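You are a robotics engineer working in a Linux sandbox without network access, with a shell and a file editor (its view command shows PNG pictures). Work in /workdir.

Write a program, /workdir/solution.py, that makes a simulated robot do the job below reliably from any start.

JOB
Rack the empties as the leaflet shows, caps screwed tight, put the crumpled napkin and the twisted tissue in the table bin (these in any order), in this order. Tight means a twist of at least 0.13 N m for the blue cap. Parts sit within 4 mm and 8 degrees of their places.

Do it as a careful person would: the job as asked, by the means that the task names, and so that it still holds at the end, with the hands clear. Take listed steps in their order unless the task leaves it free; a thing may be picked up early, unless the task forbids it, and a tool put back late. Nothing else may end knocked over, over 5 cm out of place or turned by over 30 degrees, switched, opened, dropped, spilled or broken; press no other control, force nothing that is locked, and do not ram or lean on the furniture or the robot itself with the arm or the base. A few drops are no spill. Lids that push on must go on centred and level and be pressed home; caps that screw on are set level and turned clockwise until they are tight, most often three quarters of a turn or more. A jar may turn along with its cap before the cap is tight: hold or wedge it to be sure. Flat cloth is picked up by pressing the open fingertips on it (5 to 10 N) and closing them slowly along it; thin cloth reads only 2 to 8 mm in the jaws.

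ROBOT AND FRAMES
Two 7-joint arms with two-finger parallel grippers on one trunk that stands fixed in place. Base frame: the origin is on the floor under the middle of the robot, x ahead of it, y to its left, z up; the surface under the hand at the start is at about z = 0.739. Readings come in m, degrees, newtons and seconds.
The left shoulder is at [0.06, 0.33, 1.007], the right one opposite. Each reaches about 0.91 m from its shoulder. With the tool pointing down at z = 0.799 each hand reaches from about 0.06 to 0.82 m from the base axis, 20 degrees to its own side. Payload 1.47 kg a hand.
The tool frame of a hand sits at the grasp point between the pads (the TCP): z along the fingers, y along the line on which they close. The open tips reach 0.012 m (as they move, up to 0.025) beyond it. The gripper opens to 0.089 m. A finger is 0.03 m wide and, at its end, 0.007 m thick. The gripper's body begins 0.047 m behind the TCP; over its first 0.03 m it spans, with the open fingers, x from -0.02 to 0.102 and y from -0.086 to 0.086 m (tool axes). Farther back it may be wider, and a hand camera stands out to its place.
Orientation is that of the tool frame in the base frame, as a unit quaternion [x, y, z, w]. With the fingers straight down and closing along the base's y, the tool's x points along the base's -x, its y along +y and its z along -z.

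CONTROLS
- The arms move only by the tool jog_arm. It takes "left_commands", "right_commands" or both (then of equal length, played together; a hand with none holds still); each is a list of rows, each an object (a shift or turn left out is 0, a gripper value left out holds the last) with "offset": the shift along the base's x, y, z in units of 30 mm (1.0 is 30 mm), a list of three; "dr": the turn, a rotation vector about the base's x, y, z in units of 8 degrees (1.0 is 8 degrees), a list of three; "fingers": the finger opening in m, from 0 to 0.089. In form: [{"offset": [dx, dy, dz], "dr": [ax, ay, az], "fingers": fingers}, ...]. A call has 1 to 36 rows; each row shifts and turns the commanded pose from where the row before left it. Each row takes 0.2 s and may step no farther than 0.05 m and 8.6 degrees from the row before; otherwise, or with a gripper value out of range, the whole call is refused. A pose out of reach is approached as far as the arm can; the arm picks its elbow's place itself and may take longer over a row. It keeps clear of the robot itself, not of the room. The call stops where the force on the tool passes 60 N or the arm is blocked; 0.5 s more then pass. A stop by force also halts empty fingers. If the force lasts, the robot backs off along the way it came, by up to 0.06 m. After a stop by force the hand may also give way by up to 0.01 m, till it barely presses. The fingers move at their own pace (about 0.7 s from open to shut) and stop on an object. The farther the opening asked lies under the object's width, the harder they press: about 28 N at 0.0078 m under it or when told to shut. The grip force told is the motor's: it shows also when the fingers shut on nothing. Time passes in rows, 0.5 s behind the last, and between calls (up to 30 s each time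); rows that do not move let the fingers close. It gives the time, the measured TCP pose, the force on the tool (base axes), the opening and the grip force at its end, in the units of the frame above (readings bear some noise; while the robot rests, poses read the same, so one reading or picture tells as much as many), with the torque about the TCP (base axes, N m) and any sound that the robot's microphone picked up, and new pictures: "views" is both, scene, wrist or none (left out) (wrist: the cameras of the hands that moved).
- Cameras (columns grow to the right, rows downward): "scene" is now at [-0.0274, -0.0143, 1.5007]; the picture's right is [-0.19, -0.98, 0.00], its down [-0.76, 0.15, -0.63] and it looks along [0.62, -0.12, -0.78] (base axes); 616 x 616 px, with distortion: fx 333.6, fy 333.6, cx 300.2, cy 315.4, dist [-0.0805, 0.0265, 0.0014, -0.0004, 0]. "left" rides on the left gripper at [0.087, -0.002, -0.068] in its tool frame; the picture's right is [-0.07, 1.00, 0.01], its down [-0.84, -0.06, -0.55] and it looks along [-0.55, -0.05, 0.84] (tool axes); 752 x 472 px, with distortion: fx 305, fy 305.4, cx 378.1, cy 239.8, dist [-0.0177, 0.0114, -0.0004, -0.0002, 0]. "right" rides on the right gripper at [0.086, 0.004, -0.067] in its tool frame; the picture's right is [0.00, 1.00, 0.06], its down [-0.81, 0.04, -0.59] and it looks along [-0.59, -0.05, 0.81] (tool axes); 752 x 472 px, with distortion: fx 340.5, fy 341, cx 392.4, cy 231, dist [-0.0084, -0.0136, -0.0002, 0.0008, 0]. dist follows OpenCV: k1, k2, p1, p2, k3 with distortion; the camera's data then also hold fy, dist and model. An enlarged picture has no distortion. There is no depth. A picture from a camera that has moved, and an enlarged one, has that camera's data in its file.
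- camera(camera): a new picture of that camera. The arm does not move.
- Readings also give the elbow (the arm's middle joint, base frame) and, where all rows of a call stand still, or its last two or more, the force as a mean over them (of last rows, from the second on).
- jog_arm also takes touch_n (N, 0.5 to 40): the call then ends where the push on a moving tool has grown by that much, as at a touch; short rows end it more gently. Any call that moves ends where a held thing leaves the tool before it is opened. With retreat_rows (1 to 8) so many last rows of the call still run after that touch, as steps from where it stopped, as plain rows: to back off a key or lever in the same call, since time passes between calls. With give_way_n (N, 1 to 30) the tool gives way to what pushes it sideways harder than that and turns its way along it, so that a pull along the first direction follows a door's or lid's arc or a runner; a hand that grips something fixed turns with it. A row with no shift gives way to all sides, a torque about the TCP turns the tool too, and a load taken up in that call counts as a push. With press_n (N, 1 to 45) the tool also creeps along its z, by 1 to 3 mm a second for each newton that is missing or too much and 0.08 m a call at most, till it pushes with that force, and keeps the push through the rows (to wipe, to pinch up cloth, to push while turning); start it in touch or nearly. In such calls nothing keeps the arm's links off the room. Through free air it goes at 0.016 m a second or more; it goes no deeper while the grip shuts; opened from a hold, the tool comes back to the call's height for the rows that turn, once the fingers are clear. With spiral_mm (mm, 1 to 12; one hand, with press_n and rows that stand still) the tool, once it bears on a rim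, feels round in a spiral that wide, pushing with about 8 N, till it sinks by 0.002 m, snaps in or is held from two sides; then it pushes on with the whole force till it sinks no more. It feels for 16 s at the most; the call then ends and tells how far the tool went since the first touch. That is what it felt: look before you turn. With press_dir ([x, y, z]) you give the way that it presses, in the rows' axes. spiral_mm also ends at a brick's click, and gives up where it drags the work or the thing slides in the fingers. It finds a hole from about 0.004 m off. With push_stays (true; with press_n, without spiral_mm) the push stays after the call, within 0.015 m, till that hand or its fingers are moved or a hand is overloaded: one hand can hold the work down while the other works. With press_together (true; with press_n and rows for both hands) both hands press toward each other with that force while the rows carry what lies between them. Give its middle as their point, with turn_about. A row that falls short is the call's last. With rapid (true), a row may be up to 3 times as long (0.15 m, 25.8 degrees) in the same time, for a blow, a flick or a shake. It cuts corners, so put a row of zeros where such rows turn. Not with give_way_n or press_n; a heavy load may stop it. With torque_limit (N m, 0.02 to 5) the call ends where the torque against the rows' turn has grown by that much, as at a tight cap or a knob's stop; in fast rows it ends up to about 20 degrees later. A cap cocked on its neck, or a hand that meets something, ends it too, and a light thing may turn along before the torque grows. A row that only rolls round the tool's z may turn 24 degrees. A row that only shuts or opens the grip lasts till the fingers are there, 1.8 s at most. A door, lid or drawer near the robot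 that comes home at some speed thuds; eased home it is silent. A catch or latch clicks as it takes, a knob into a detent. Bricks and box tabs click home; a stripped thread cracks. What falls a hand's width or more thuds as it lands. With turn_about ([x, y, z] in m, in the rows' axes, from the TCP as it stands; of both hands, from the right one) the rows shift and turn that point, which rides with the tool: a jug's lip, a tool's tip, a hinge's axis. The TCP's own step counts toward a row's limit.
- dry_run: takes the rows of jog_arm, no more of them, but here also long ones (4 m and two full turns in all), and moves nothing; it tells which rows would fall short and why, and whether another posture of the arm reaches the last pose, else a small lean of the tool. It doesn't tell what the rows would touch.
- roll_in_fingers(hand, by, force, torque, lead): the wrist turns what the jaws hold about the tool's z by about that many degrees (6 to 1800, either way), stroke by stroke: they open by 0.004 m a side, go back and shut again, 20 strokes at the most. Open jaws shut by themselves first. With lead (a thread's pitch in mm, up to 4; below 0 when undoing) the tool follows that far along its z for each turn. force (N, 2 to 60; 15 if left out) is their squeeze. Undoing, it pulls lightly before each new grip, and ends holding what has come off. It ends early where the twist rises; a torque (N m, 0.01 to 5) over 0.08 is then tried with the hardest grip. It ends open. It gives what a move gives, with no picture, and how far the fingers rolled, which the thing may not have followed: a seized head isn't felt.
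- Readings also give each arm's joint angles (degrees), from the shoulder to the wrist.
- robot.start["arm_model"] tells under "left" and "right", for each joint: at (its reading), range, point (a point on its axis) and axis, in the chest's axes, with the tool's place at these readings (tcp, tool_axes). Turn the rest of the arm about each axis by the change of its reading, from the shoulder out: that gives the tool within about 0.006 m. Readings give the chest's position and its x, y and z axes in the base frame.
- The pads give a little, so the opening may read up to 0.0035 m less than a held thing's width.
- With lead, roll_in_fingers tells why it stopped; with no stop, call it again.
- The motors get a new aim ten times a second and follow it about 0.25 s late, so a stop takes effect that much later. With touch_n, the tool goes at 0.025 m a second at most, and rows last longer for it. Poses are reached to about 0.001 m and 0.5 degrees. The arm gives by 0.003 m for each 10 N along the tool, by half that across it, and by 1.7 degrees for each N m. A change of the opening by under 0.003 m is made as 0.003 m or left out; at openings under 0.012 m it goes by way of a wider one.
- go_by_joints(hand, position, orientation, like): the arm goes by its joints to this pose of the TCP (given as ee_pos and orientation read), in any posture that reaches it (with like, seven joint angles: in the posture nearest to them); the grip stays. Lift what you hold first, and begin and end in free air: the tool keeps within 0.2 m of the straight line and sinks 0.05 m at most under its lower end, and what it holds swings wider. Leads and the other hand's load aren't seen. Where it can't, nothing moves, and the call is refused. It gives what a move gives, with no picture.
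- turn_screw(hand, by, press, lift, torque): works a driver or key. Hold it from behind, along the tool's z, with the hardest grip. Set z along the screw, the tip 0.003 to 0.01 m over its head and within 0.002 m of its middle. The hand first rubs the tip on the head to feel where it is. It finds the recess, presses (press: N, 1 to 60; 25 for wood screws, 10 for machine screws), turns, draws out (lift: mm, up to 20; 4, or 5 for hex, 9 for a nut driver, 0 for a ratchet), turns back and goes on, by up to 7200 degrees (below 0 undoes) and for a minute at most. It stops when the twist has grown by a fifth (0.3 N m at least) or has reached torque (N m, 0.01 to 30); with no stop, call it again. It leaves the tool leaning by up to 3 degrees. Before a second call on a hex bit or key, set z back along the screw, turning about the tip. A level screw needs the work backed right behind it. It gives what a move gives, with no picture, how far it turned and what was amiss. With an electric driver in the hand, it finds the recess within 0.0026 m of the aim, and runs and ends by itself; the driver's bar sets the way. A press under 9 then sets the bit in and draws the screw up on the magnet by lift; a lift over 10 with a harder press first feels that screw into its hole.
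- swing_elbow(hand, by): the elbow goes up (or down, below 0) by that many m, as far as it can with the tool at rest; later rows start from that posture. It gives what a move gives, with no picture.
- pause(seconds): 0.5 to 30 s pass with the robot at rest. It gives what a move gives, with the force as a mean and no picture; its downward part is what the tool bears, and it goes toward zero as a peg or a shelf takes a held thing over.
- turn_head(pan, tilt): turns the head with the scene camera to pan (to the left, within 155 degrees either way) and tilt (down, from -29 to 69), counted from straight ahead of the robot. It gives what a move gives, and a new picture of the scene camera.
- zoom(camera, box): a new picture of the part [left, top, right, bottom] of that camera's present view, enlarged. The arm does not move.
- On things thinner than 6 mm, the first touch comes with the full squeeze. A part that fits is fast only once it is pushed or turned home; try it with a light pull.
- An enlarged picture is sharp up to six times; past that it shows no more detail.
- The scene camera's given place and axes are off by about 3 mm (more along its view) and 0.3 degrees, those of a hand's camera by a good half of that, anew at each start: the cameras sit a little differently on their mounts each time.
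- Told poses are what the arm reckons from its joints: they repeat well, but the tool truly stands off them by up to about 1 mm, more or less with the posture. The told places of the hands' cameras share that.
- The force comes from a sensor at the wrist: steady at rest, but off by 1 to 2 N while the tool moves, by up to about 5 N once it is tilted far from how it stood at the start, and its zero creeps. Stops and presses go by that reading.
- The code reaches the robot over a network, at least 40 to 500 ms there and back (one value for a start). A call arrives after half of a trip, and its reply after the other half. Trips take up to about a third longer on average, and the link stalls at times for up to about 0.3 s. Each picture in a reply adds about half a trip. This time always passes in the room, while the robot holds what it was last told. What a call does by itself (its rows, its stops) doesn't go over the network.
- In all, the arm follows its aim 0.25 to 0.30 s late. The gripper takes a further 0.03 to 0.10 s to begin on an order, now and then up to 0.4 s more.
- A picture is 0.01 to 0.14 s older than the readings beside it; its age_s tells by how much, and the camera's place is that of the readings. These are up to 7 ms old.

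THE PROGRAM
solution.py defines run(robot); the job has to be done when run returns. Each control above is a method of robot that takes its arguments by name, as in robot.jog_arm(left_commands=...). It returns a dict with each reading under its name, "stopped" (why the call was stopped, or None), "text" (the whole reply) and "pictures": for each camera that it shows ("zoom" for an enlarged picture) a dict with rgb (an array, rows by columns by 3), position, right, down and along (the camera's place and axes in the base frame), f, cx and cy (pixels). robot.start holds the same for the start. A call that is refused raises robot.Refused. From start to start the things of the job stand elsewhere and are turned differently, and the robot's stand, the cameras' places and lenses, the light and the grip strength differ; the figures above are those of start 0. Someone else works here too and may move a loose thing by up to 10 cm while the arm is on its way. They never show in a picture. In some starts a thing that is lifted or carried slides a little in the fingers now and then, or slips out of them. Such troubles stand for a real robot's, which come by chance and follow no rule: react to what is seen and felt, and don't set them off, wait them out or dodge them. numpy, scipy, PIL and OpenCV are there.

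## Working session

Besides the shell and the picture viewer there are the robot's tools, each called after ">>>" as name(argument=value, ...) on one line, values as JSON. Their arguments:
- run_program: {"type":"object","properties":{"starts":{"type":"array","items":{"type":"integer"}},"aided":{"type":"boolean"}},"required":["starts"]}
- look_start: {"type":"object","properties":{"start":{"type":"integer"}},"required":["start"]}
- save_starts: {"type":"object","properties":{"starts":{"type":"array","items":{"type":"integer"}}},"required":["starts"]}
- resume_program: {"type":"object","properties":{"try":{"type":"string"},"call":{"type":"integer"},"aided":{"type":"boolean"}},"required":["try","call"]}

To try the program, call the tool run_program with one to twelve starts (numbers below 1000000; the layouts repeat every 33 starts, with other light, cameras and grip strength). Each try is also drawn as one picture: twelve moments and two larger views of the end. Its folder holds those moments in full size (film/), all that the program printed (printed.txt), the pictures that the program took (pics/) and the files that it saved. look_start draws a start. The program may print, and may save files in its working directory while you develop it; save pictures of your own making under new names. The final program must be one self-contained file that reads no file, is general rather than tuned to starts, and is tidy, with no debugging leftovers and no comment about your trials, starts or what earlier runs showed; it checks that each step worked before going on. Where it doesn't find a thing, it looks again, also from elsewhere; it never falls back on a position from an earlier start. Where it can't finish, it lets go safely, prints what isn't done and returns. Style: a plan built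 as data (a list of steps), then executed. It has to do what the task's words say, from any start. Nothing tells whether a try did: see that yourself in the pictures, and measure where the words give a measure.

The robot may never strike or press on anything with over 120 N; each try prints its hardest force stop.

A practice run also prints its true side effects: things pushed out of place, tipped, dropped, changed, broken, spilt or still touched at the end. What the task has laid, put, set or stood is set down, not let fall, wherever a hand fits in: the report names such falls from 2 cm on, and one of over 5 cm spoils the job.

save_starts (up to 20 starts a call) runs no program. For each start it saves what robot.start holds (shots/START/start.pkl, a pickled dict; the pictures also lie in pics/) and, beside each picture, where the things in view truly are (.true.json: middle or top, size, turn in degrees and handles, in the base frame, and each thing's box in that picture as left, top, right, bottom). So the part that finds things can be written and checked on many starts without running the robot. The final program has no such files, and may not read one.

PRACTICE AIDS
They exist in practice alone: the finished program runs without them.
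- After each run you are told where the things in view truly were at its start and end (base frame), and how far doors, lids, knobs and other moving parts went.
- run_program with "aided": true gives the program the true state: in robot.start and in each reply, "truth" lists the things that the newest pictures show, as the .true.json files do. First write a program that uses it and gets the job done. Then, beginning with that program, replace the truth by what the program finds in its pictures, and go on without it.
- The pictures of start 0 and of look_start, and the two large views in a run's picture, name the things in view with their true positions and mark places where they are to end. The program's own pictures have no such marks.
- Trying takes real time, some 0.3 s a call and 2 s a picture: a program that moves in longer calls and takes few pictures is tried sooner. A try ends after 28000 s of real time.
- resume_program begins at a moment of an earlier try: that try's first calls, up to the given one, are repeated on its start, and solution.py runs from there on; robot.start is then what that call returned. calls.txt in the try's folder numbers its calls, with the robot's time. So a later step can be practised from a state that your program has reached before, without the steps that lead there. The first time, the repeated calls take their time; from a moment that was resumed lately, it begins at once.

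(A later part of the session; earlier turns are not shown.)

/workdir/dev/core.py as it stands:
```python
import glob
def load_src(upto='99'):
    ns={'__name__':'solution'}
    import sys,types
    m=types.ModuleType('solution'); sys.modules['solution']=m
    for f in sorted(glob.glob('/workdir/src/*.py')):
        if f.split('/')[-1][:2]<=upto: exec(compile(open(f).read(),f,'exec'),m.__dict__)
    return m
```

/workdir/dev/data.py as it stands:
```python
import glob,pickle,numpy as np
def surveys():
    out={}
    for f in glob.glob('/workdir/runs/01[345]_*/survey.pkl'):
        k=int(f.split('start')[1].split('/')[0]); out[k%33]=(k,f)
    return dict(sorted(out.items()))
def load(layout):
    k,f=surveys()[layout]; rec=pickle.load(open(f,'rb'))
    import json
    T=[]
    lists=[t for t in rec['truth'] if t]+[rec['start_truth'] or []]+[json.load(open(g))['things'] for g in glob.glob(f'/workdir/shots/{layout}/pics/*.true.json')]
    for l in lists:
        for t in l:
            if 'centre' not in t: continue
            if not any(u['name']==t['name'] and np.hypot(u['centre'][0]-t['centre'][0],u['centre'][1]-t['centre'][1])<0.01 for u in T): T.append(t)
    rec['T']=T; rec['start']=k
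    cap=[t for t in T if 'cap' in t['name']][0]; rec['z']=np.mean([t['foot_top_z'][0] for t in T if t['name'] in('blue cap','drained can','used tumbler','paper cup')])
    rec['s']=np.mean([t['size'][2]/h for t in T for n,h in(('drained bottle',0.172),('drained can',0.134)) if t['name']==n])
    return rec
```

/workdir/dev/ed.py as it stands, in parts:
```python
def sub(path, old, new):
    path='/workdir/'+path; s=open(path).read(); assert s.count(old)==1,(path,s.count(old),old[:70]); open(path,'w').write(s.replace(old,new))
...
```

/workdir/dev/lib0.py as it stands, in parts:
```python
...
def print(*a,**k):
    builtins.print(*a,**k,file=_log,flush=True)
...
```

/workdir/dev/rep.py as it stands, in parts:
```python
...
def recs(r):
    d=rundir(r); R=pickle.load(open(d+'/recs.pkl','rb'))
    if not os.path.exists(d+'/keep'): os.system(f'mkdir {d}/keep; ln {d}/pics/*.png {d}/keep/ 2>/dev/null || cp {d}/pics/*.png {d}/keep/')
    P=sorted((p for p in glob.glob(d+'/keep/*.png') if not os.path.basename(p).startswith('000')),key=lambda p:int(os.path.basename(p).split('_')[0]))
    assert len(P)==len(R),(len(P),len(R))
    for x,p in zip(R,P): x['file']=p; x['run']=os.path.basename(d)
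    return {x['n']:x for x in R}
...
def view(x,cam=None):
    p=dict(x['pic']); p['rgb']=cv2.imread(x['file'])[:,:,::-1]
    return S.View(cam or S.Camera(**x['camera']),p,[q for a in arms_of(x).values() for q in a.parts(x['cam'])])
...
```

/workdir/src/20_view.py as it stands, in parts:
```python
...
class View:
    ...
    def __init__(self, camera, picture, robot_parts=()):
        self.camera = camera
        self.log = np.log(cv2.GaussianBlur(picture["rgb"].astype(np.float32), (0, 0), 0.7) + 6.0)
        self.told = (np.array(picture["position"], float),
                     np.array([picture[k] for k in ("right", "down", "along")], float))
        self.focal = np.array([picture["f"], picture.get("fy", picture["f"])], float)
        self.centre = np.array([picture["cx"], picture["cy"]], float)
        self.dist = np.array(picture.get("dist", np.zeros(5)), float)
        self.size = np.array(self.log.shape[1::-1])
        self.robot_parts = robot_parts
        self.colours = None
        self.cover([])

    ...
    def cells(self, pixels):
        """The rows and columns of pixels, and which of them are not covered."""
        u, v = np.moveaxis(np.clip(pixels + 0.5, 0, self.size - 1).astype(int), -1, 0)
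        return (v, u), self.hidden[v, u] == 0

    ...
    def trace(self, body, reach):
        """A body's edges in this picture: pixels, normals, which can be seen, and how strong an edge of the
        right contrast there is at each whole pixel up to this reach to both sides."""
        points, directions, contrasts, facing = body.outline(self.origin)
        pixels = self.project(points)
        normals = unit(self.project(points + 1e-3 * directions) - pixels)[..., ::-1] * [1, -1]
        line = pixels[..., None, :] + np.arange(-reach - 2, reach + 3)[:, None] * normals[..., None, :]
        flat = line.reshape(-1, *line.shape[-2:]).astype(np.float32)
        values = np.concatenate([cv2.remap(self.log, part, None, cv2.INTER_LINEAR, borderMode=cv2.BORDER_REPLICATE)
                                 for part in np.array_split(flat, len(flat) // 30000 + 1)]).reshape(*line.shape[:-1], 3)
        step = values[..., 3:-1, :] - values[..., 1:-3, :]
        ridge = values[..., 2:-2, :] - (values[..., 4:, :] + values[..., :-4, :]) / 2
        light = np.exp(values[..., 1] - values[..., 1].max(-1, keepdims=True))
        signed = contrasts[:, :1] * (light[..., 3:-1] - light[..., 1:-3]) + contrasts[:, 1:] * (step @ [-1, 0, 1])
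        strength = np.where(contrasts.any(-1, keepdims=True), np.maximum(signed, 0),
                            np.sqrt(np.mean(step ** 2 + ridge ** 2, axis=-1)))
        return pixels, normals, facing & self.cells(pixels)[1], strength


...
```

```bash
cd /workdir && sed -n 1,270p src/50_job.py
```

```text
# ---------------------------------------------------------------------------------------------
# Looking and getting about
# ---------------------------------------------------------------------------------------------

class Surveyor:
    """The robot as it looks over the table and moves its arms above it."""
    STRIPS = {"scene": ((-1, -0.3), (-0.35, 0.35), (0.3, 1)), "left": ((-0.25, 0.9),), "right": ((-0.9, 0.25),)}

    def __init__(self, robot):
        self.link = Link(robot)
        self.arms = {side: Arm(self.link, side) for side in SIDES}
        self.cameras = {name: Camera(np.array([3, 3, 5, 5, 5, 5]) * (0.001 if name == "scene" else 0.0006))
                        for name in self.STRIPS}
        self.world = World(None)

    def look(self, camera, box=None):
        if box:
            picture = self.link.call("zoom", camera=camera, box=box)["pictures"]["zoom"]
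        else:
            picture = self.link.call("camera", camera=camera)["pictures"][camera]
        return View(self.cameras[camera], picture, [part for arm in self.arms.values() for part in arm.parts(camera)])

    def steer(self, arm, pose):
        """Take an arm to a pose by a clear route."""
        if not arm.is_at(pose, 0.008):
            corners = Space(self.world, arm.side).route(arm.pose, pose, arm.opening, arm.load)
            if corners is None:
                raise Setback(f"there is no clear way for the {arm.side} arm")
            arm.travel(corners)

    def park(self, but=None):
        """Take the arms to their lookouts, the lower one first."""
        for arm in sorted(self.arms.values(), key=lambda arm: arm.pose[2]):
            if arm is not but:
                self.steer(arm, lookout(self.world.table, arm.side))

    def go(self, arm, pose, opening=None):
        """Take an arm to a pose with the other one out of the way; an empty hand arrives with this opening."""
        self.park(but=arm)
        if opening:
            arm.grip(min(opening, arm.opening))
        self.steer(arm, pose)
        if opening:
            arm.grip(opening)

    def raise_hands(self):
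        """Lift both hands out of the head's view, well above anything that may stand on a table."""
        for side, arm in self.arms.items():
            y = 0.3 if side == "left" else -0.3
            for pose in (raised(arm.pose, max(1.14 - arm.pose[2], 0)), [0.4, y, 1.18, 0, 0], [0.4, y, 1.3, 0, 45]):
                arm.move(np.array(pose, float))

    def look_round(self):
        """Pictures of the table from above, part by part."""
        views, table = [], self.world.table
        for side, wides in (("left", (0.65, 0.2)), ("right", (-0.6, -0.2))):
            for wide, deep in product(wides, (-0.6, 0.0)):
                poses = Space(self.world, side).viewpoints(table.point(deep, wide), 0.47)
                poses = poses[(poses[:, 2] > table.centre[2] + 0.31) & (np.abs(posture(side, poses)[1]) < 15)]
                if len(poses):
                    self.go(self.arms[side], poses[np.argmin(np.abs(poses[:, 4] - 30))], WIDE_OPEN)
                    views.append(self.look(side))
        return views

    def survey(self, thorough=False):
        """Look over the table and bring what is known of it up to date; returns the pictures."""
        wholes, views, table = [], self.look_round() if thorough else [], self.world.table
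        self.park()
        for arm in self.arms.values():
            arm.grip(WIDE_OPEN)
        for camera, strips in self.STRIPS.items():
            wholes.append(self.look(camera))
            for strip in strips:
                corners = table.point([-1, -1, 0.6, 0.6], strip * 2)
                views.append(self.look(camera, wholes[-1].box_round(np.vstack([corners, corners[2:] + 0.12 * UP]))))
        locate_fixtures(self.world, wholes, views + wholes[1:])
        take_stock(self.world, views + wholes[1:])
        return views + wholes[1:]

    def touch_table(self):
        """Find the table's level by a light touch on a free spot."""
        for spot, arm in product(free_spots(self.world, self.world.caddy.place, self.world.caddy.place),
                                 self.arms.values()):
            poses = np.array([[*(spot + fingertip(0.02) * UP), yaw, 0] for yaw in ALL_ROUND])
            pose, merit = Space(self.world, arm.side).best_pose(poses, 0.02, 0.10)
            if merit > -3:
                self.go(arm, raised(pose, 0.10), 0.02)
                arm.way_out = 0.02, arm.pose[2]
                arm.feel_down(raised(pose, 0.012), 4.0, 0.005)
                above = arm.feel_down(raised(pose, -0.012), 3.0, 0.001) - 0.012
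                arm.back_out()
                if abs(above) < 0.010:
                    self.world.table.centre[2] = self.world.caddy.place[2] = spot[2] + above
                    return
        raise Setback("the table was not felt where it is seen")

    def true_up_cameras(self):
        """Learn how the cameras sit on their mounts, from the caddy as seen from several sides."""
        caddy, views = self.world.caddy, []
        for side, arm in self.arms.items():
            poses = Space(self.world, side).viewpoints(caddy.point([0, 0, Caddy.TOP]), 0.28)
            for roll in (-90, 0, 90) if len(poses) else ():
                pose = poses[np.argmin(np.abs(posture(side, poses)[1] - roll) + np.abs(poses[:, 4] - 30 * (roll == 0)))]
                self.go(arm, pose, WIDE_OPEN)
                views.append(self.look(side))
        self.park()
        views.append(self.look("scene", self.look("scene").box_round(caddy.point(caddy.face(0.03)))))
        for view in views:
            view.cover([body for body in self.world.bodies() if isinstance(body, Thing)])
        self.world.caddy = align_cameras(views, caddy, [0.01, 0.01, 0.0003, 3, 0.03], (0.008, *FINE, 0.001))


# ---------------------------------------------------------------------------------------------
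# Doing the job
# ---------------------------------------------------------------------------------------------

ATTEMPTS = 7
CAP_TORQUE = 0.22       # N m, well over the twist that counts as tight
HOME = 0.008            # a load that stops higher than this above its landing has met a rim
# Where to try next then, in millimetres toward the camera's side and across.
NUDGES = ((0, 0), (-2, 0), (2, 0), (-1, 1.7), (-1, -1.7), (1, 1.7), (1, -1.7), (-4, 0), (4, 0),
          (-3, 1.7), (-3, -1.7), (3, 1.7), (3, -1.7), (0, 3.5), (0, -3.5))


class Job(Surveyor):
    def carry_out(self, step):
        """Do a step, taking stock anew after each setback; returns whether it is done."""
        for attempt in range(ATTEMPTS):
            try:
                if attempt:
                    self.free_hands()
                    self.look_again(attempt)
                getattr(self, step.action)(step)
            except Setback as setback:
                print(f"{step}: {setback}")
            else:
                self.world.done.append(step)
                return True
        return False

    def look_again(self, attempt):
        """Take stock anew, every other time from elsewhere."""
        if self.world.caddy:
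            self.survey(thorough=attempt % 2 == 0)
        else:
            self.link.call("turn_head", pan=8.0 * (attempt - 1) * (-1) ** attempt, tilt=50.0)

    def free_hands(self):
        """Back out from among the things, and set down what a hand still holds."""
        for arm in self.arms.values():
            arm.grasp = arm.grasp if arm.holds else None
            arm.back_out()
            if arm.grasp:
                self.check_load(arm)
                here, space = arm.held.foot, Space(self.world, arm.side)
                landings = [landing for landing in map(Stand, free_spots(self.world, here, here))
                            if landing.pose(space, arm.grasp)[0] is not None]
                if not landings:
                    raise Setback("there is no free spot to set the load down on")
                self.set_aside(arm, landings[0])

    def put_down_here(self):
        """Lower what a hand still holds till it touches, and let go."""
        for arm in self.arms.values():
            if arm.grasp:
                arm.way_out = arm.grasp.release, arm.pose[2]
                lowest = arm.held.skin()[:, 2].min()
                arm.feel_down(raised(arm.pose, self.world.level - lowest), 3.0, 0.003)
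                arm.let_go()
                arm.back_out()

    def wind_up(self):
        """If the job is not finished, let go safely and tell what is left."""
        if left := [step for step in PLAN if step not in self.world.done]:
            for tidy_up in (self.free_hands, self.put_down_here, self.park) if self.world.caddy else ():
                try:
                    tidy_up()
                except Setback as setback:
                    print(setback)
            print("Not done:", "; ".join(map(str, left)))

    # The steps of the plan

    def get_bearings(self, _):
        """Find the table and all that is on it, its exact level, and how the cameras sit."""
        if not self.world.caddy:
            self.raise_hands()
            self.world.table = find_table(self.look("scene"), ROUGH_LEVEL)
            self.survey()
        if self.world.missing() or not self.world.bin:
            raise Setback("not all things are to be seen")
        self.touch_table()
        self.true_up_cameras()
        self.survey()

    def free_the_hemmed_in(self, _):
        """Set aside what the hands could no longer get at once the caddy has filled."""
        for index, step in enumerate(PLAN):
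            later = replace(self.world, loose=[], done=PLAN[:index])
            for thing in list(self.world.loose):
                if thing.kind.name == step.thing and not any(picks(later, thing)):
                    if transfer := relay(self.world, thing):
                        self.set_aside(self.take(transfer), transfer.landing)

    def rack(self, step):
        """Stand a thing in its hole."""
        if self.world.missing()[step.thing] and self.sits(step, self.inspect(step)):
            return
        arm = self.fetch(step)
        self.bring_home(arm, landing_of(self.world, step), partial(self.find_hole, step))
        arm.let_go()
        arm.back_out()
        if not self.sits(step, self.look(arm.side)):
            raise Setback("it does not sit in its hole")

    def screw_on(self, step):
        """Set a cap level on its bottle and turn it tight."""
        if self.world.missing()["cap"] and self.sits(step, self.inspect(step)):
            arm = self.regrip_cap(step)
            self.tighten(arm)
        else:
            arm = self.fetch(step)
            if is_mouth_up(self.check_load(arm), arm.held):
                self.turn_over(arm)
                raise Setback("the cap lay mouth up")
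            self.bring_home(arm, landing_of(self.world, step), partial(self.find_neck, step))
            turned = self.tighten(arm)
            if turned < 150:
                arm.move(pose_with(arm.load, arm.held.foot, arm.pose[3] + min(turned, 40))[0])
                raise Setback("the cap jammed before it had run down its thread")
        arm.let_go()
        arm.back_out()
        if not self.sits(step, self.look(arm.side)):
            raise Setback("the cap is not on its bottle")

    def throw_away(self, step):
        """Lower a paper into the bin and let it go there."""
        arm, world = self.fetch(step), self.world
        for _ in range(2):
            landing = landing_of(world, step)
            pose = self.hover(arm, landing)
            self.spot(arm, world.bin, 0.012)
            if gap(world.bin.foot, landing.foot) < 0.002:
                break
        arm.way_out = arm.grasp.release, arm.pose[2]
        if arm.feel_down(pose, 4.0, 0.005) > 0.02:
            raise Setback("the hand met something above the bin")
        grasp = arm.grasp
        arm.let_go()
        arm.grip(PAPER_PINCH)
        if arm.holds:
            arm.grasp = grasp
            raise Setback("the paper clings to the fingers")
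        arm.way_out = PAPER_PINCH, arm.way_out[1]
        arm.back_out()
        self.spot(arm, world.bin, 0.012)

    def look_it_over(self, _):
        """With the hands clear, see that all is in the caddy and that no paper has missed the bin."""
        views, world = self.survey(), self.world
        for thing in world.in_caddy():
            for view in views:
                view.cover_before(thing, [body for body in (world.bin, *world.in_caddy()) if gap(body.foot, thing.foot) > 0.02])
            share, seen = edge_share(views, thing, 0.002)
            if seen > 0.7 and share < 0.4:
                raise Setback(f"a {thing.kind.name} is not in its place")
        if stray := search(views, world, "paper"):
            world.loose.append(stray)
        if world.loose:
            self.throw_away(Step("throw_away", "paper"))
```

```bash
cd /workdir && sed -n 271,530p src/50_job.py
```

```text
            raise Setback("a paper was still on the table")

    # Taking things

    def fetch(self, step):
        """Get a step's thing into a hand that can bring it to its landing, by way of the table if need be."""
        for _ in range(5):
            if not self.world.bin or all(thing.kind.name != step.thing for thing in self.world.loose):
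                raise Setback("not all things are to be seen")
            landing = landing_of(self.world, step)
            transfer = next_transfer(self.world, step.thing, landing)
            if transfer is None:
                break
            arm = self.take(transfer)
            if transfer.landing is landing:
                return arm
            self.set_aside(arm, transfer.landing)
        raise Setback("no hand can bring it to its place")

    def spot(self, arm, thing, spread):
        """Bring a thing's place up to date from a hand's camera."""
        view = self.look(arm.side)
        view.cover_before(thing, self.world.bodies())
        found = find_close(view, thing, spread)
        if found is None:
            self.world.loose = [other for other in self.world.loose if other is not thing]
            raise Setback(f"the {thing.kind.name} is not where it was")
        turned = found.axis @ thing.axis < 0
        thing.foot, thing.axis = found.foot, found.axis
        if turned:
            raise Setback(f"the {thing.kind.name} lies the other way round")

    def take(self, transfer):
        """Come down on a thing as it is seen from just above, grip it and lift it; returns the arm."""
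        arm, thing, grasp, pick = self.arms[transfer.side], transfer.thing, transfer.grasp, transfer.pick
        space, paper = Space(self.world, arm.side, thing), thing.kind.name == "paper"
        for _ in range(3):
            self.go(arm, raised(pick, grasp.rise), grasp.opening)
            self.spot(arm, thing, 0.024)
            grasp = grasp_of(thing, grasp.tilt)
            poses = space.windings(grasp.poses)
            pick = poses[np.argmin(np.abs(poses[:, 3] - pick[3]))]
            if space.column_clearance(pick[None], grasp.opening, grasp.rise, thing)[0] < TIGHT:
                raise Setback(f"there is no room for the hand at the {thing.kind.name}")
            if arm.is_at(raised(pick, grasp.rise), 0.012):
                break
        arm.reach(raised(pick, grasp.rise), 0.0012)
        arm.way_out = grasp.opening, arm.pose[2]
        if arm.feel_down(pick, 4.0, 0.005) > 0.004:
            raise Setback(f"the hand met something above the {thing.kind.name}")
        if paper:
            arm.grip(PAPER_PINCH)
        else:
            self.spot(arm, thing, 0.008)
            offset = as_load(thing, *arm.frame).middle - grasp.load.middle
            if np.linalg.norm(offset) > 0.006:
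                raise Setback(f"the {thing.kind.name} has moved")
            grasp.load.foot += offset * [1, 0, 1]
            arm.pinch(grasp.width, thing.kind)
        if not arm.holds:
            raise Setback(f"the fingers missed the {thing.kind.name}")
        arm.grasp = grasp
        self.world.loose.remove(thing)
        arm.back_out()
        self.check_load(arm)
        return arm

    def check_load(self, arm):
        """Make sure that a hand still holds its load, and see how it sits there; returns the picture."""
        if not arm.holds:
            raise Setback(f"the {arm.load.kind.name} has slipped out of the hand")
        if arm.load.kind.name == "paper":
            return None
        view = self.look(arm.side)
        arm.grasp = replace(arm.grasp, load=find_load(view, arm.load, *arm.frame))
        return view

    # Setting things down

    def hover(self, arm, landing):
        """Bring a load above its landing; returns the pose to let go in."""
        pose, _ = landing.pose(Space(self.world, arm.side), arm.grasp)
        if pose is None:
            raise Setback("as it sits in the hand, it can't be brought to its place")
        self.go(arm, raised(pose, landing.rise))
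        return pose

    def line_up(self, arm, landing, locate):
        """Hold a load upright over its landing as both are seen from there; returns the pose to go down to."""
        for _ in range(4):
            view = self.check_load(arm)
            if locate:
                landing = locate(arm, view)
            aim = pose_with(arm.load, landing.foot, arm.pose[3])[0]
            if arm.is_at(raised(aim, landing.rise), 0.012):
                return aim
            self.hover(arm, landing)
        raise Setback("it can't be lined up with its place")

    def bring_home(self, arm, landing, locate=None):
        """Lower a load till it rests on its landing, which locate finds anew in each picture."""
        self.hover(arm, landing)
        for nudges in (NUDGES[:1], NUDGES[:7], NUDGES):
            aim = self.line_up(arm, landing, locate)
            arm.reach(raised(aim, landing.rise))
            arm.way_out = arm.grasp.release, aim[2] + max(landing.rise, arm.grasp.rise - 0.015)
            if self.feel_home(arm, aim, landing, nudges):
                return
            self.check_load(arm)
            if arm.held.foot[2] < landing.foot[2] + 0.7 * HOME:
                return
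            arm.reach(raised(aim, landing.rise), 0.004)
            arm.way_out = None
        raise Setback("it does not go all the way down")

    def feel_home(self, arm, aim, landing, nudges):
        """Go down at each of these nudges from an aim in turn; returns whether the load went home at one."""
        for index, (toward, across) in enumerate(nudges):
            pose = aim + [*(toward * bearing(aim[3]) + across * bearing(aim[3] + 90)) / 1000, 0, 0]
            if index:
                arm.move(raised(arm.pose, 0.005))
                arm.move(raised(pose, arm.pose[2] - pose[2]))
            if arm.feel_down(raised(pose, landing.gently), 3.0, 0.003) < 0.002:
                if arm.feel_down(raised(pose, -0.004), 2.5, 0.001) < 0.004 + HOME:
                    return True
        return False

    def set_aside(self, arm, landing):
        """Set a load down on a free spot of the table."""
        load = arm.load
        self.bring_home(arm, landing)
        arm.let_go()
        arm.back_out()
        if load.kind.name == "paper":
            load = replace(load, scale=np.array([2 * load.scale[1], 0.02]))
        self.world.loose.append(load.set_down(landing.foot, arm.pose[3]))

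    def find_hole(self, step, arm, view):
        """The landing in a hole of the caddy, as a picture shows it."""
        view.cover([arm.held, *(body for body in self.world.bodies() if isinstance(body, Thing))])
        caddy, share = follow_caddy([view], self.world.caddy, FINE)
        if share < 0.4:
            raise Setback("the caddy is not where it was")
        self.world.caddy = caddy
        return landing_of(self.world, step)

    def inspect(self, step):
        """A close picture of a step's place."""
        thing = self.world.racked(step)
        top = thing.at(thing.height)
        side = min(SIDES, key=lambda side: gap(SHOULDER[side], top))
        poses = Space(self.world, side).viewpoints(top, 0.24)
        if not len(poses):
            raise Setback("there is no room to look at its place")
        self.go(self.arms[side], poses[np.argmin(np.abs(posture(side, poses)[1]) + np.abs(poses[:, 4] - 45))], WIDE_OPEN)
        return self.look(side)

    def sits(self, step, view):
        """A step's thing, if a picture shows it in its place."""
        thing = self.world.racked(step)
        view.cover_before(thing, [other for other in self.world.in_caddy() if gap(other.foot, thing.foot) > 0.02])
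        return find_close(view, thing, 0.004)

    # Caps

    def turn_over(self, arm):
        """Set down a cap that is held mouth up; tip it onto its edge, and on onto its mouth."""
        grasp, (high, low) = arm.grasp, TIPPING
        spot, yaw = room_to_tip(self.world, arm.side, grasp, arm.held.foot)
        self.set_aside(arm, Stand(spot))
        cap = self.world.loose[-1]
        pose = partial(tipping_pose, cap, yaw)
        self.go(arm, pose(high, 0, 0.055), grasp.opening)
        self.spot(arm, cap, 0.016)
        flat, on_edge = cap.height / 2, cap.radius(0)
        for offset, before, after in ((-0.010, flat, on_edge), (0.0, on_edge, flat + 0.003)):
            arm.way_out = grasp.opening, self.world.level + 0.08
            arm.reach(pose(high, offset, 0.03))
            arm.feel_down(pose(high, offset, before), 3.0, 0.003)
            arm.pinch(grasp.width, cap.kind)
            for tilt in TIPPING:
                arm.reach(pose(tilt, offset, 0.03))
            arm.feel_down(pose(low, offset, after), 3.0, 0.002)
            arm.grip(grasp.opening)
            arm.reach(pose(low, offset, 0.03), 0.002)
        arm.back_out()

    def find_neck(self, step, arm, view):
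        """The landing on a bottle's neck, as a picture shows it. A tilted hand draws back to see past its cap."""
        bottle, above = replace(self.world.racked(replace(step, thing="bottle")), kind=NECK), arm.pose
        if above[4] > 12:
            arm.move(above - [*bearing(above[3]) * above[4] / 1000, 0, 0])
            view = self.look(arm.side)
        view.cover([arm.held])
        arm.reach(above, 0.002)
        found = find_close(view, bottle, 0.008)
        if found is None:
            raise Setback("the bottle is not where it was")
        landing = landing_of(self.world, step)
        return replace(landing, foot=landing.foot + found.foot - bottle.foot)

    def regrip_cap(self, step):
        """Take hold of a cap that is on its bottle already; returns the arm."""
        cap, landing = self.world.racked(step), landing_of(self.world, step)
        ways = [(side, grasp_of(cap, tilt)) for side in SIDES for tilt in (0.0, 12.0, 24.0, 36.0)]
        side, grasp = max(ways, key=lambda way: landing.pose(Space(self.world, way[0]), way[1])[1] + way[1].merit)
        arm, (pose, _) = self.arms[side], landing.pose(Space(self.world, side), grasp)
        if pose is None:
            raise Setback("no hand can turn the cap")
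        self.go(arm, raised(pose, landing.rise), grasp.opening)
        pose = pose_with(grasp.load, (self.sits(step, self.look(side)) or cap).foot, pose[3])[0]
        arm.reach(raised(pose, landing.rise))
        arm.way_out = grasp.opening, arm.pose[2]
        if arm.feel_down(pose, 4.0, 0.005) > 0.004:
            raise Setback("the hand met something above the cap")
        arm.pinch(grasp.width, cap.kind)
        arm.grasp = grasp
        return arm

    def tighten(self, arm):
        """Turn the held cap, stroke by stroke, till it twice resists with the full torque; returns how far it went.

        The press holds the bottle against the caddy's floor; it grows where the bottle turns along.
        """
        grasp, turned, stops = arm.grasp, 0.0, 0
        centre = arm.held.foot
        stroke = Neck(centre, 0.0).stroke(Space(self.world, arm.side), grasp)[:, 3]
        first, last = arm.pose[3], stroke.min(initial=arm.pose[3] - 40)
        while stops < 2:
            if turned > 1400:
                raise Setback("the cap does not come tight")
            if arm.pose[3] - last < 20:
                centre[2] = arm.held.foot[2]
                arm.let_go()
                for pose in pose_with(grasp.load, centre, np.linspace(arm.pose[3], first, int((first - last) / 45) + 2)[1:]):
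                    arm.reach(pose, 0.003)
                arm.reach(pose)
                arm.pinch(grasp.width, grasp.load.kind)
                arm.grasp = grasp
            press = float(np.interp(turned, [150, 250, 650, 1000], [6, 20, 20, 38]))
            angle, resisted = arm.twist(centre, min(arm.pose[3] - last, 140), press, CAP_TORQUE)
            turned, stops = turned + angle, (stops * (angle < 30) + 1) * resisted
        return turned


def run(robot):
    job = Job(robot)
    try:
        for step in PLAN:
            if not job.carry_out(step):
                break
            print("Done:", step)
    finally:
        job.wind_up()
```

```bash
cd /workdir && cat dev/t_close.py && cat dev/rep.py && cat dev/hooks.py dev/wrap.py dev/ed.py && cat dev/sum && ls runs dev dev/exp
```

```text
from rep import *
from collections import defaultdict
runs=[a for a in sys.argv[1:] if a[0]=='0']; kinds=[a for a in sys.argv[1:] if a[0]!='0']
items=[]; rng=np.random.default_rng(0); out=defaultdict(list); V=os.environ.get('V')
for r in runs:
    R=recs(r)
    for n,x in R.items():
        if os.environ.get('SHOW') and f'{r}:{n}' not in os.environ['SHOW'].split(): continue
        if not x['truth'] or x['zoom'] or x['cam']=='scene' or 'tags' not in x: continue
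        v=None; w=world(x); A=arms_of(x); a=A[x['cam']]; L=T(x['loads'][x['cam']]); cases=[]
        for tg in x['tags']:
            if tg[0]=='spot' and tg[1]!='paper':
                b=min(w.loose+[w.bin],key=lambda t:np.linalg.norm(t.middle-tg[2])); cases.append(('spot',b) if b.upright else ('lying',b.laid_down(np.array([*b.middle[:2],w.level]),S.angle_of(b.axis))))
            if tg[0]=='sits': cases.append(('sits',w.racked(S.PLAN[tg[1]])))
            if tg[0]=='load':
                b=S.carried(L,*a.frame); cases.append(('load' if abs(L.foot[0]*L.axis[0]+L.foot[2]*L.axis[2])>.8*L.height or L.kind.name!='bottle' else 'loadL',b))
                for o in w.in_caddy():
                    if L.kind.name=='cap' and o.kind.name=='bottle' and S.gap(o.foot,b.foot)<.01: cases.append(('neck',replace(o,kind=S.NECK)))
        for what,b in cases:
            k=b.kind.name
            if kinds and k not in kinds: continue
            t=true_thing(x,k,b.middle)
            if not t: continue
            v=v or view(x); neg=0; others=[o for o in w.bodies() if not(isinstance(o,S.Thing) and S.gap(o.middle,b.middle)<.02)]+([S.carried(L,*a.frame)] if L and what[:4]!='load' and L.kind.rings else [])
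            if what in('sits','neck'): others=[o for o in others if o is not w.caddy]
            if what[:4]=='load':
                v.cover([]); f=S.carried(S.find_load(v,L,*a.frame),*a.frame); q=S.edge_share([v],f,.0005)[0]
            else:
                v.cover_before(b,others); sp=.006 if what in('sits','neck') else .024
                f,q=S.find_near([v],S.shifted(b,np.array([*rng.uniform(-sp/2,sp/2,2),0])),sp)
                for d in S.bearing(np.arange(0,360,90)+w.caddy.yaw)*(.088 if what=='sits' else .05) if what!='neck' else ():
                    g=S.shifted(b,d)
                    if any(isinstance(o,S.Thing) and S.gap(o.middle,g.middle)<.04 for o in others): continue
                    v.cover_before(g,others); neg=max(neg,S.find_near([v],g,sp)[1])
            d=f.middle-t.t['centre']; yaw=a.pose[3]; e=np.array([d@S.bearing(yaw),d@S.bearing(yaw-90),d[2]])*1000
            tl=np.degrees(np.arccos(np.clip(f.axis[2],-1,1)))-t.t['tilt']
            if f'{r}:{n}' in os.environ.get('SHOW','').split(): items.append((f'{r}:{n} {what} {q:.2f}',crop(v,[f],480)))
            out[k,what].append((*e,tl,q,neg,f'{r}:{n}'))
if items: show(items,cols=4,width=480)
for key in sorted(out):
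    E=np.array([o[:6] for o in out[key]]); tags=[o[6] for o in out[key]]; dev=np.linalg.norm((E-E.mean(0))[:,:3],axis=1)
    print(f'{key[0]:6} {key[1]:5} n={len(E):3} mean',np.round(E.mean(0)[:4],1),'sd',np.round(E.std(0)[:4],1),f'worst {dev.max():.1f} {tags[dev.argmax()]} q {E[:,4].min():.2f} {tags[E[:,4].argmin()]} med {np.median(E[:,4]):.2f} neg {E[:,5].max():.2f}')
    if V:
        for o in out[key]: print('    ',o[6],np.round(o[:4],1),np.round(o[4:6],2))
from vis import *
import pickle,glob,os
from dataclasses import replace
from hooks import NAMES,mm,ps
def rundir(r): return sorted(glob.glob(f'/workdir/runs/{r}*'),key=len)[0]
def recs(r):
    d=rundir(r); R=pickle.load(open(d+'/recs.pkl','rb'))
    if not os.path.exists(d+'/keep'): os.system(f'mkdir {d}/keep; ln {d}/pics/*.png {d}/keep/ 2>/dev/null || cp {d}/pics/*.png {d}/keep/')
    P=sorted((p for p in glob.glob(d+'/keep/*.png') if not os.path.basename(p).startswith('000')),key=lambda p:int(os.path.basename(p).split('_')[0]))
    assert len(P)==len(R),(len(P),len(R))
    for x,p in zip(R,P): x['file']=p; x['run']=os.path.basename(d)
    return {x['n']:x for x in R}
T=lambda t:t and S.Thing(S.KINDS[t[0]],*t[1:])
def arms_of(x):
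    link=type('L',(),{})(); link.readings=x['readings']
    return {h:S.Arm(link,h) for h in S.SIDES}
def view(x,cam=None):
    p=dict(x['pic']); p['rgb']=cv2.imread(x['file'])[:,:,::-1]
    return S.View(cam or S.Camera(**x['camera']),p,[q for a in arms_of(x).values() for q in a.parts(x['cam'])])
def world(x):
    return S.World(S.Table(*x['table']),x['caddy'] and S.Caddy(*x['caddy']),x['leaflet'] and S.Leaflet(*x['leaflet']),T(x['bin']),[T(t) for t in x['loose']],[S.PLAN[i] for i in x['done']])
def true_thing(x,name,near,s=None):
    c=[t for t in x['truth'] or [] if t['name'] in NAMES[name] and 'centre' in t]
    t=min(c,key=lambda t:np.linalg.norm(np.array(t['centre'])-near),default=None)
    if not t or np.linalg.norm(np.array(t['centre'])-near)>.04: return None
    th=S.Thing(S.KINDS[name],np.zeros(3),S.UP,np.full(2,s or x['caddy'][2])); th.foot=np.array(t['centre'])-th.middle; th.t=t
    return th
def show(items,out='/workdir/out/a.png',cols=2,width=752):
    ims=[]
    for lab,im in items:
        im=cv2.resize(im,(width,int(im.shape[0]*width/im.shape[1])),interpolation=cv2.INTER_AREA if im.shape[1]>width else cv2.INTER_LINEAR); cv2.putText(im,str(lab),(3,14),0,.5,(0,255,255)); ims.append(im)
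    H=max(i.shape[0] for i in ims); ims=[np.pad(i,((0,H-i.shape[0]),(0,0),(0,0))) for i in ims]; ims+=[ims[0]*0]*(-len(ims)%cols)
    cv2.imwrite(out,np.vstack([np.hstack(ims[i:i+cols]) for i in range(0,len(ims),cols)]))
def crop(v,bodies,size=480,gam=.7,pad=25,dots=True):
    px=np.clip(np.vstack([v.project(b.skin()) for b in bodies]),0,v.size); c=(px.min(0)+px.max(0))/2; h=(px.max(0)-px.min(0)).max()/2+pad; k=size/2/h
    im=(255*(np.clip(np.exp(v.log)-6,0,255)/255)**gam).astype(np.uint8)[:,:,::-1].copy()
    im=cv2.warpAffine(im,np.array([[k,0,size/2-k*c[0]],[0,k,size/2-k*c[1]]]),(size,size),flags=cv2.INTER_CUBIC)
    for b,col in zip(bodies,((0,255,0),(255,0,255),(0,255,255))):
        if not dots: break
        if getattr(b,'kind',None) and not b.kind.rings: cv2.polylines(im,[cv2.convexHull(((v.project(b.skin())-c)*k+size/2).astype(np.int32))],True,col,1); continue
        p,n,sh,_=v.trace(b,0)
        for q in p[sh]: cv2.circle(im,tuple(np.round((q-c)*k+size/2).astype(int).tolist()),1,col,-1)
    return im
if __name__=='__main__':
    R=recs(sys.argv[1]); items=[]
    for n in sys.argv[2:]:
        x=R[int(n)]; v=view(x); w=world(x); a=arms_of(x)
        items.append((n,draw(v,w.bodies()+[S.carried(T(l),*a[h].frame) for h,l in x['loads'].items() if l])))
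    show(items,cols=2 if len(items)<5 else 3,width=752 if len(items)<5 else 600)
import numpy as np, pickle, time, builtins, traceback, copy, os
from scipy.spatial.transform import Rotation
NAMES={'bottle':'drained bottle','can':'drained can','glass':'used tumbler','cup':'paper cup','cap':'blue cap','bin':'table bin','paper':('crumpled napkin','twisted tissue'),'caddy':'clearing caddy'}
def mm(v): return '['+' '.join(f'{x*1000:.1f}' for x in v)+']'
def ps(p): return '('+' '.join(f'{x:.3f}' for x in p[:3])+''.join(f' {x:.0f}' for x in p[3:])+')'
def install(G):
    f=open('log.txt','w'); fc=open('moves.txt','w'); st={'n':0,'truth':[],'last':{}, 'job':None,'pics':0,'t0':time.time()}; recs=[]
    def log(*a):
        for o in (f,fc): builtins.print(f'[{st["n"]}]',*a,file=o,flush=True)
    def pr(*a): builtins.print(*a); log('>>',*a)
    G['print']=pr
    def truth(name,p):
        c=[t for t in st['truth'] if t['name'] in NAMES[name] and 'centre' in t]
        return min(c,key=lambda t:np.linalg.norm(np.array(t['centre'])-p),default=None)
    def err(th):
        if th is None: return 'None'
        t=truth(th.kind.name,th.middle)
        if not t: return 'at'+ps(th.middle)
        return 'err'+mm(th.middle-t['centre'])+(f' tilt {t.get("tilt")}/{np.degrees(np.arccos(np.clip(th.axis[2],-1,1))):.1f}' if t.get('tilt') is not None else '')
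    def cerr(c):
        t=truth('caddy',c.place)
        return ('err'+mm(c.point([0,0,.02])-t['centre'])+f' yaw {G["wrap"](c.yaw-90-t["yaw"]):.1f} s {c.scale:.3f}/{max(t["size"])/.27:.3f}') if t else ps(c.place)+f' {c.yaw:.1f} {c.scale:.3f}'
    def after(owner,name,fn):
        orig=owner[name] if isinstance(owner,dict) else getattr(owner,name)
        def w(*a,**k):
            r=orig(*a,**k); fn(r,*a,**k); return r
        owner.__setitem__(name,w) if isinstance(owner,dict) else setattr(owner,name,w)
    def call(r,link,control,**k):
        st['n']+=1
        if r.get('truth') and r.get('pictures'):
            st['truth']=r['truth']
            for t in r['truth']:
                if 'centre' not in t: continue
                c=np.array(t['centre']); seen=st.setdefault('seen',{}).setdefault(t['name'],[]); d=min((np.linalg.norm(c-o) for o in seen),default=0)
                if d>.008 and st['job'].world.done and not any(a.grasp and np.linalg.norm(a.pose[:3]-c)<.13 and t['name'] in NAMES[a.load.kind.name] for a in st['job'].arms.values()): log('  !!NEW',t['name'],ps(c),t.get('tilt'),f'{d*1000:.0f}')
                if d>.001 or not seen: seen.append(c)
        if control in('camera','zoom'):
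            st['pics']+=1; builtins.print(f'[{st["n"]}]',control,k,file=fc,flush=True)
            pic=dict(next(iter(r['pictures'].values()))); pic.pop('rgb'); j=st['job']
            w=j.world; T=lambda t:t and (t.kind.name,t.foot.copy(),t.axis.copy(),t.scale.copy()); F=lambda c:c and (c.place.copy(),c.yaw,c.scale)
            recs.append(dict(n=st['n'],cam=k['camera'],zoom=control=='zoom',pic=pic,truth=r.get('truth'),readings={a:b for a,b in link.readings.items() if a.startswith(('left','right'))},
              camera=copy.deepcopy(j.cameras[k['camera']].__dict__),table=w.table and copy.deepcopy((w.table.centre,w.table.yaw,w.table.half)),caddy=F(w.caddy),leaflet=F(w.leaflet),bin=T(w.bin),loose=[T(t) for t in w.loose],done=[G['PLAN'].index(s) for s in w.done],loads={h:T(a.load) for h,a in j.arms.items()}))
            return
        h=k.get('hand') or ('left' if 'left_commands' in k else 'right'); a=st['job'].arms[h]
        rows=k.get(h+'_commands',[]); opt={x:(np.round(y,4).tolist()) for x,y in k.items() if x in('touch_n','press_n','torque_limit','spiral_mm')}
        extra=[l for l in r['text'].split('\n') if not l.startswith(('left_','right_','clock','chest','head')) and 'joints allow' not in l and l!=r['stopped'] and control!='swing_elbow']
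        builtins.print(f'[{st["n"]}] {r["clock"]}',h[0],control if control!='jog_arm' else f'{len(rows)}r',opt or '',ps(a.pose),'F',r[h+'_ft_force'],'T',r[h+'_torque'],'w',r[h+'_grip_width'],r[h+'_finger_force'],'q',np.round(r[h+'_joint angles']).astype(int).tolist(),(r['stopped'] or '')[:90],' | '.join(extra)[:300],file=fc,flush=True)
        if st['job'].world.table: st['wall']=min(st.get('wall',1),float(st['job'].world.table.distance(a.read('elbow'))))
        if extra: builtins.print(f'[{st["n"]}] TEXT',' | '.join(extra)[:200],file=f,flush=True)
    after(G['Link'],'call',call)
    def tag(what):
        if recs: recs[-1].setdefault('tags',[]).append(what)
    def fn(r,views,thing,spread):
        if len(views)==1: log('  near','neck' if thing.kind is G['NECK'] else thing.kind.name,f'q={r[1]:.2f}',err(r[0]),'moved',mm((r[0].middle-thing.middle)[:2]))
    after(G,'find_near',fn)
    after(G,'find_close',lambda r,view,thing,spread:tag(('spot',thing.kind.name,thing.middle.copy(),spread)) if thing in st['job'].world.loose+[st['job'].world.bin] else None)
    def fl(r,view,load,place,axes):
        b=G['carried'](r,place,axes); log('  load',load.kind.name,f'q={G["edge_share"]([view],b,.0005)[0]:.2f}',err(b),'dfoot',mm(r.foot-load.foot)); tag(('load',))
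    after(G,'find_load',fl)
    after(G,'follow_caddy',lambda r,views,c,*a:(log('  caddy',f'q={r[1]:.2f}',cerr(r[0])),tag(('caddy',))))
    after(G,'search',lambda r,v,w,name:log('  search',name,r and ps(r.middle),'lying' if r and r.toppled else '',f'{G["match"](v,r):.2f}' if r and name!='paper' else '') if w.done or r is None else None)
    def mu(r,view,cap):
        sp=cap.radius(0)*G['bearing'](G['ALL_ROUND']); rim,ins=(view.log[...,1][view.cells(view.project(cap.at(cap.height)+np.multiply.outer(p,sp)))[0]] for p in ((0.85,0.93),(0.6,0.7)))
        log('  mouth',r,f'{np.percentile(rim.max(0)-ins.mean(0),30):.2f}',err(cap))
    after(G,'is_mouth_up',mu)
    J=G['Job']
    def sv(r,j,*a,**k):
        st['truth']=[t for x in recs[-8:] for t in (x['truth'] or [])]
        es=[(np.linalg.norm((t.middle-truth(t.kind.name,t.middle)['centre'])[:2]),t.kind.name) for t in j.world.loose+[j.world.bin] if t and truth(t.kind.name,t.middle)]
        log('  survey',k or '','missing',dict(j.world.missing()),' '.join(f'{n[:3]}{e*1000:.0f}' for e,n in es)); tag(('survey',))
    after(J,'survey',sv)
    def lvl():
        z=[t['foot_top_z'][0] for x in recs[:9] for t in (x['truth'] or []) if t['name'] in('blue cap','drained can','used tumbler','paper cup') and 'foot_top_z' in t]
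        return np.mean(z) if z else 0
    after(J,'touch_table',lambda r,j:log('  level',f'{j.world.level:.4f} true {lvl():.4f}'))
    after(J,'true_up_cameras',lambda r,j:log('  trued',cerr(j.world.caddy),*(n+mm(c.mount) for n,c in j.cameras.items())))
    after(G,'next_transfer',lambda r,*a:log('  transfer',r and f'{r.side} {r.thing.kind.name} tilt {r.grasp.tilt} pick{ps(r.pick)} -> {type(r.landing).__name__}{ps(r.landing.foot)}'))
    def sits(r,j,step,view):
        log('  sits',bool(r),'model',err(j.world.racked(step))); tag(('sits',G['PLAN'].index(step)))
    after(J,'sits',sits)
    A=G['Arm']
    after(A,'feel_down',lambda r,a,p,force,step:log(f'  down short {r*1000:.1f}') if step<0.002 or abs(r)>0.0015 else None)
    after(A,'twist',lambda r,a,c,ang,press,tq:log(f'  twist {r[0]:.0f}/{ang:.0f} press {press:.0f} stop {r[1]} z {a.pose[2]:.4f} F',a.read('ft_force'),'Tz',a.read('torque')[2]))
    after(A,'grip',lambda r,a,w:log(f'  grip {w*1000:.1f} -> {a.opening*1000:.1f} {a.read("finger_force")}N') if a.way_out and not a.grasp and w<a.way_out[0]-0.004 else None)
    init=J.__init__
    def ji(s,robot): init(s,robot); st['job']=s
    J.__init__=ji
    orig=G['run']
    def run(robot):
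        try: orig(robot)
        except Exception: log(traceback.format_exc()); raise
        finally:
            log('END elbow-wall',round(st.get('wall',1),3),'pics',st['pics'],'real',round(time.time()-st['t0']),'cpu',round(time.process_time()),'clock',st['job'].link.readings.get('clock')); pickle.dump(recs,open('recs.pkl','wb'))
    return run


# ===== practice logging (not part of the final program) =====
import sys as _sys
_sys.path.insert(0, '/workdir/dev')
import hooks as _hooks
run = _hooks.install(globals())
def sub(path, old, new):
    path='/workdir/'+path; s=open(path).read(); assert s.count(old)==1,(path,s.count(old),old[:70]); open(path,'w').write(s.replace(old,new))
def span(path, start, end, new):
    path='/workdir/'+path; s=open(path).read(); assert s.count(start)==1,(path,s.count(start),start[:70]); a=s.index(start); b=s.index(end,a+1) if end else len(s); open(path,'w').write(s[:a]+new+s[b:])
#!/usr/bin/env python3
import sys,glob,re
for d in sorted(sum((glob.glob(f'/workdir/runs/{a}*') for a in sys.argv[1:]),[]),key=lambda d:(d[:17],len(d),d)):
    o=[]
    for l in open(d+'/log.txt'):
        w=l.split()
        if len(w)<2: continue
        if w[1]=='transfer': o.append('|'+(w[3][:3]+w[2][0]+w[5][:-2] if len(w)>4 else 'NONE'))
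        elif w[1]=='grip' and float(w[-1][:-1])<24: o.append('g'+w[-1][:-1])
        elif w[1]=='down' and not -3<float(w[3])<7 and not (o and [x for x in o if x[0]=='|'][-1:] and [x for x in o if x[0]=='|'][-1].startswith('|cap') and float(w[3])<11): o.append('d'+w[3])
        elif w[1]=='mouth': o.append('m'+w[3])
        elif w[1]=='twist': o.append('t'+w[2].split('/')[0]+'!') if w[6]=='True' else None
        elif w[1]=='TEXT': o.append('<'+' '.join(w[2:])[:40]+'>')
        elif w[1]=='>>' and w[2]!='Done:': o.append('\n   '+l.strip()[:110]+'\n   ')
        elif w[1]=='load' and (m:=re.search(r'err\[(.*?)\].*dfoot \[(.*?)\]',l)):
            e,f=(max(abs(float(x)) for x in g.split()) for g in m.groups())
            if e>3 or f>6: o.append(f'L{w[0]}e{e:.0f}f{f:.0f}')
        elif w[1]=='END': o.append(' '.join(w[6:]))
        elif 'Error' in l: o.append(l)
    print(d.split('/')[-1],' '.join(o))
dev:
__pycache__
all.sh
build
core.py
crops.py
data.py
ed.py
exp
flags
handgrid.py
hooks.py
last
learn.py
lib0.py
m.py
mkexp
mont.py
objgrid.py
rect.py
rep.py
resid.py
stats.py
sum
t_caddy.py
t_close.py
t_leaf.py
t_ly.py
t_plan.py
t_slide.py
t_table.py
t_things.py
top.py
truths.py
vis.py
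wrap.py

dev/exp:
flip.py
topple.py

runs:
002_start0
003_start0
004_start0
005_start0
006_start0
007_start0
008_start0
009_start0
010_start0
011_start0
011_start13
013_start13
013_start42
014_start2
014_start33
014_start34
014_start36
014_start38
014_start39
014_start41
014_start43
014_start45
014_start7
014_start70
014_start77
015_start16
015_start47
015_start48
015_start50
015_start52
015_start84
016_start0
017_start0
018_start0
018_start35
018_start9
019_start34
019_start35
019_start36
019_start37
019_start38
019_start39
020_start39
021_start40
021_start41
021_start48
```

```bash
cd /workdir/dev && cat vis.py | head -30 && python3 - <<'E'
from ed import *
sub('src/20_view.py','''        self.told = (np.array(picture["position"], float),''','''        speckle = np.abs(cv2.Laplacian(self.log, -1)).mean(-1)
        self.grain = cv2.medianBlur(cv2.convertScaleAbs(speckle, alpha=500), 21) / 500
        self.told = (np.array(picture["position"], float),''')
sub('src/20_view.py','''        return pixels, normals, facing & self.cells(pixels)[1], strength''','''        cells, shown = self.cells(pixels)
        noise = float(__import__('os').environ.get('K',0)) * self.grain[cells][..., None]
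        return pixels, normals, facing & shown, np.sqrt(np.maximum(strength ** 2 - noise ** 2, 0))''')
E
cd /workdir && dev/build && cd dev && python3 - <<'E'
from rep import *
for r,ns in (('021_start41',(506,210)),('021_start40',None),('019_start34',None)):
    R=recs(r)
    for n in (ns or list(R)[30:90:15]):
        v=view(R[n]); print(r,n,R[n]['cam'],np.percentile(v.grain,[5,25,50,75,95,99]).round(3))
E
```

```text
import sys; sys.path.insert(0,'/workdir/dev')
import data,cv2,numpy as np,time
from scipy.spatial.transform import Rotation
from core import load_src
S=load_src()
np.set_printoptions(precision=4,suppress=True,linewidth=200)
def draw(v,bodies,gam=0.75):
    im=(255*(np.clip(np.exp(v.log)-6,0,255)/255)**gam).astype(np.uint8)[:,:,::-1].copy()
    for b in bodies:
        if getattr(b,'kind',None) is not None and not b.kind.rings:
            cv2.polylines(im,[cv2.convexHull(v.project(b.skin()).astype(np.int32))],True,(0,255,0),1); continue
        pts,d,_,f=b.outline(v.origin); px=v.project(pts); f=np.broadcast_to(f,len(px))
        for p in px[f]:
            if 0<=p[0]<v.size[0] and 0<=p[1]<v.size[1]: im[int(p[1]+.5)%v.size[1],int(p[0]+.5)%v.size[0]]=(0,255,0)
    return im
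def cams():
    return {'scene':S.Camera(np.array([.003,.003,.005,.005,.005,.005])),'left':S.Camera(np.array([.0017,.0017,.003,.003,.003,.003])),'right':S.Camera(np.array([.0017,.0017,.003,.003,.003,.003]))}
def views(r):
    C=cams(); out=[]
    link=type('L',(),{})(); link.readings=r['readings']
    arms={h:S.Arm(link,h) for h in S.SIDES}
    for c,b,p in r['views'][1:]:
        parts=[q for a in arms.values() for q in a.parts(c)]
        out.append(S.View(C[c],p,parts))
    return C,out
2060 solution.py
021_start41 506 right [0.01  0.02  0.026 0.036 0.086 0.112]
021_start41 210 right [0.01  0.022 0.028 0.052 0.108 0.158]
021_start40 128 scene [0.004 0.006 0.02  0.036 0.08  0.158]
021_start40 170 scene [0.002 0.008 0.01  0.022 0.084 0.164]
021_start40 208 left [0.012 0.016 0.022 0.028 0.048 0.072]
021_start40 247 right [0.006 0.012 0.018 0.026 0.046 0.068]
019_start34 79 right [0.004 0.014 0.018 0.034 0.068 0.1  ]
019_start34 176 right [0.014 0.018 0.022 0.044 0.07  0.094]
019_start34 216 right [0.014 0.016 0.018 0.036 0.08  0.104]
019_start34 291 left [0.008 0.01  0.012 0.016 0.04  0.074]
```

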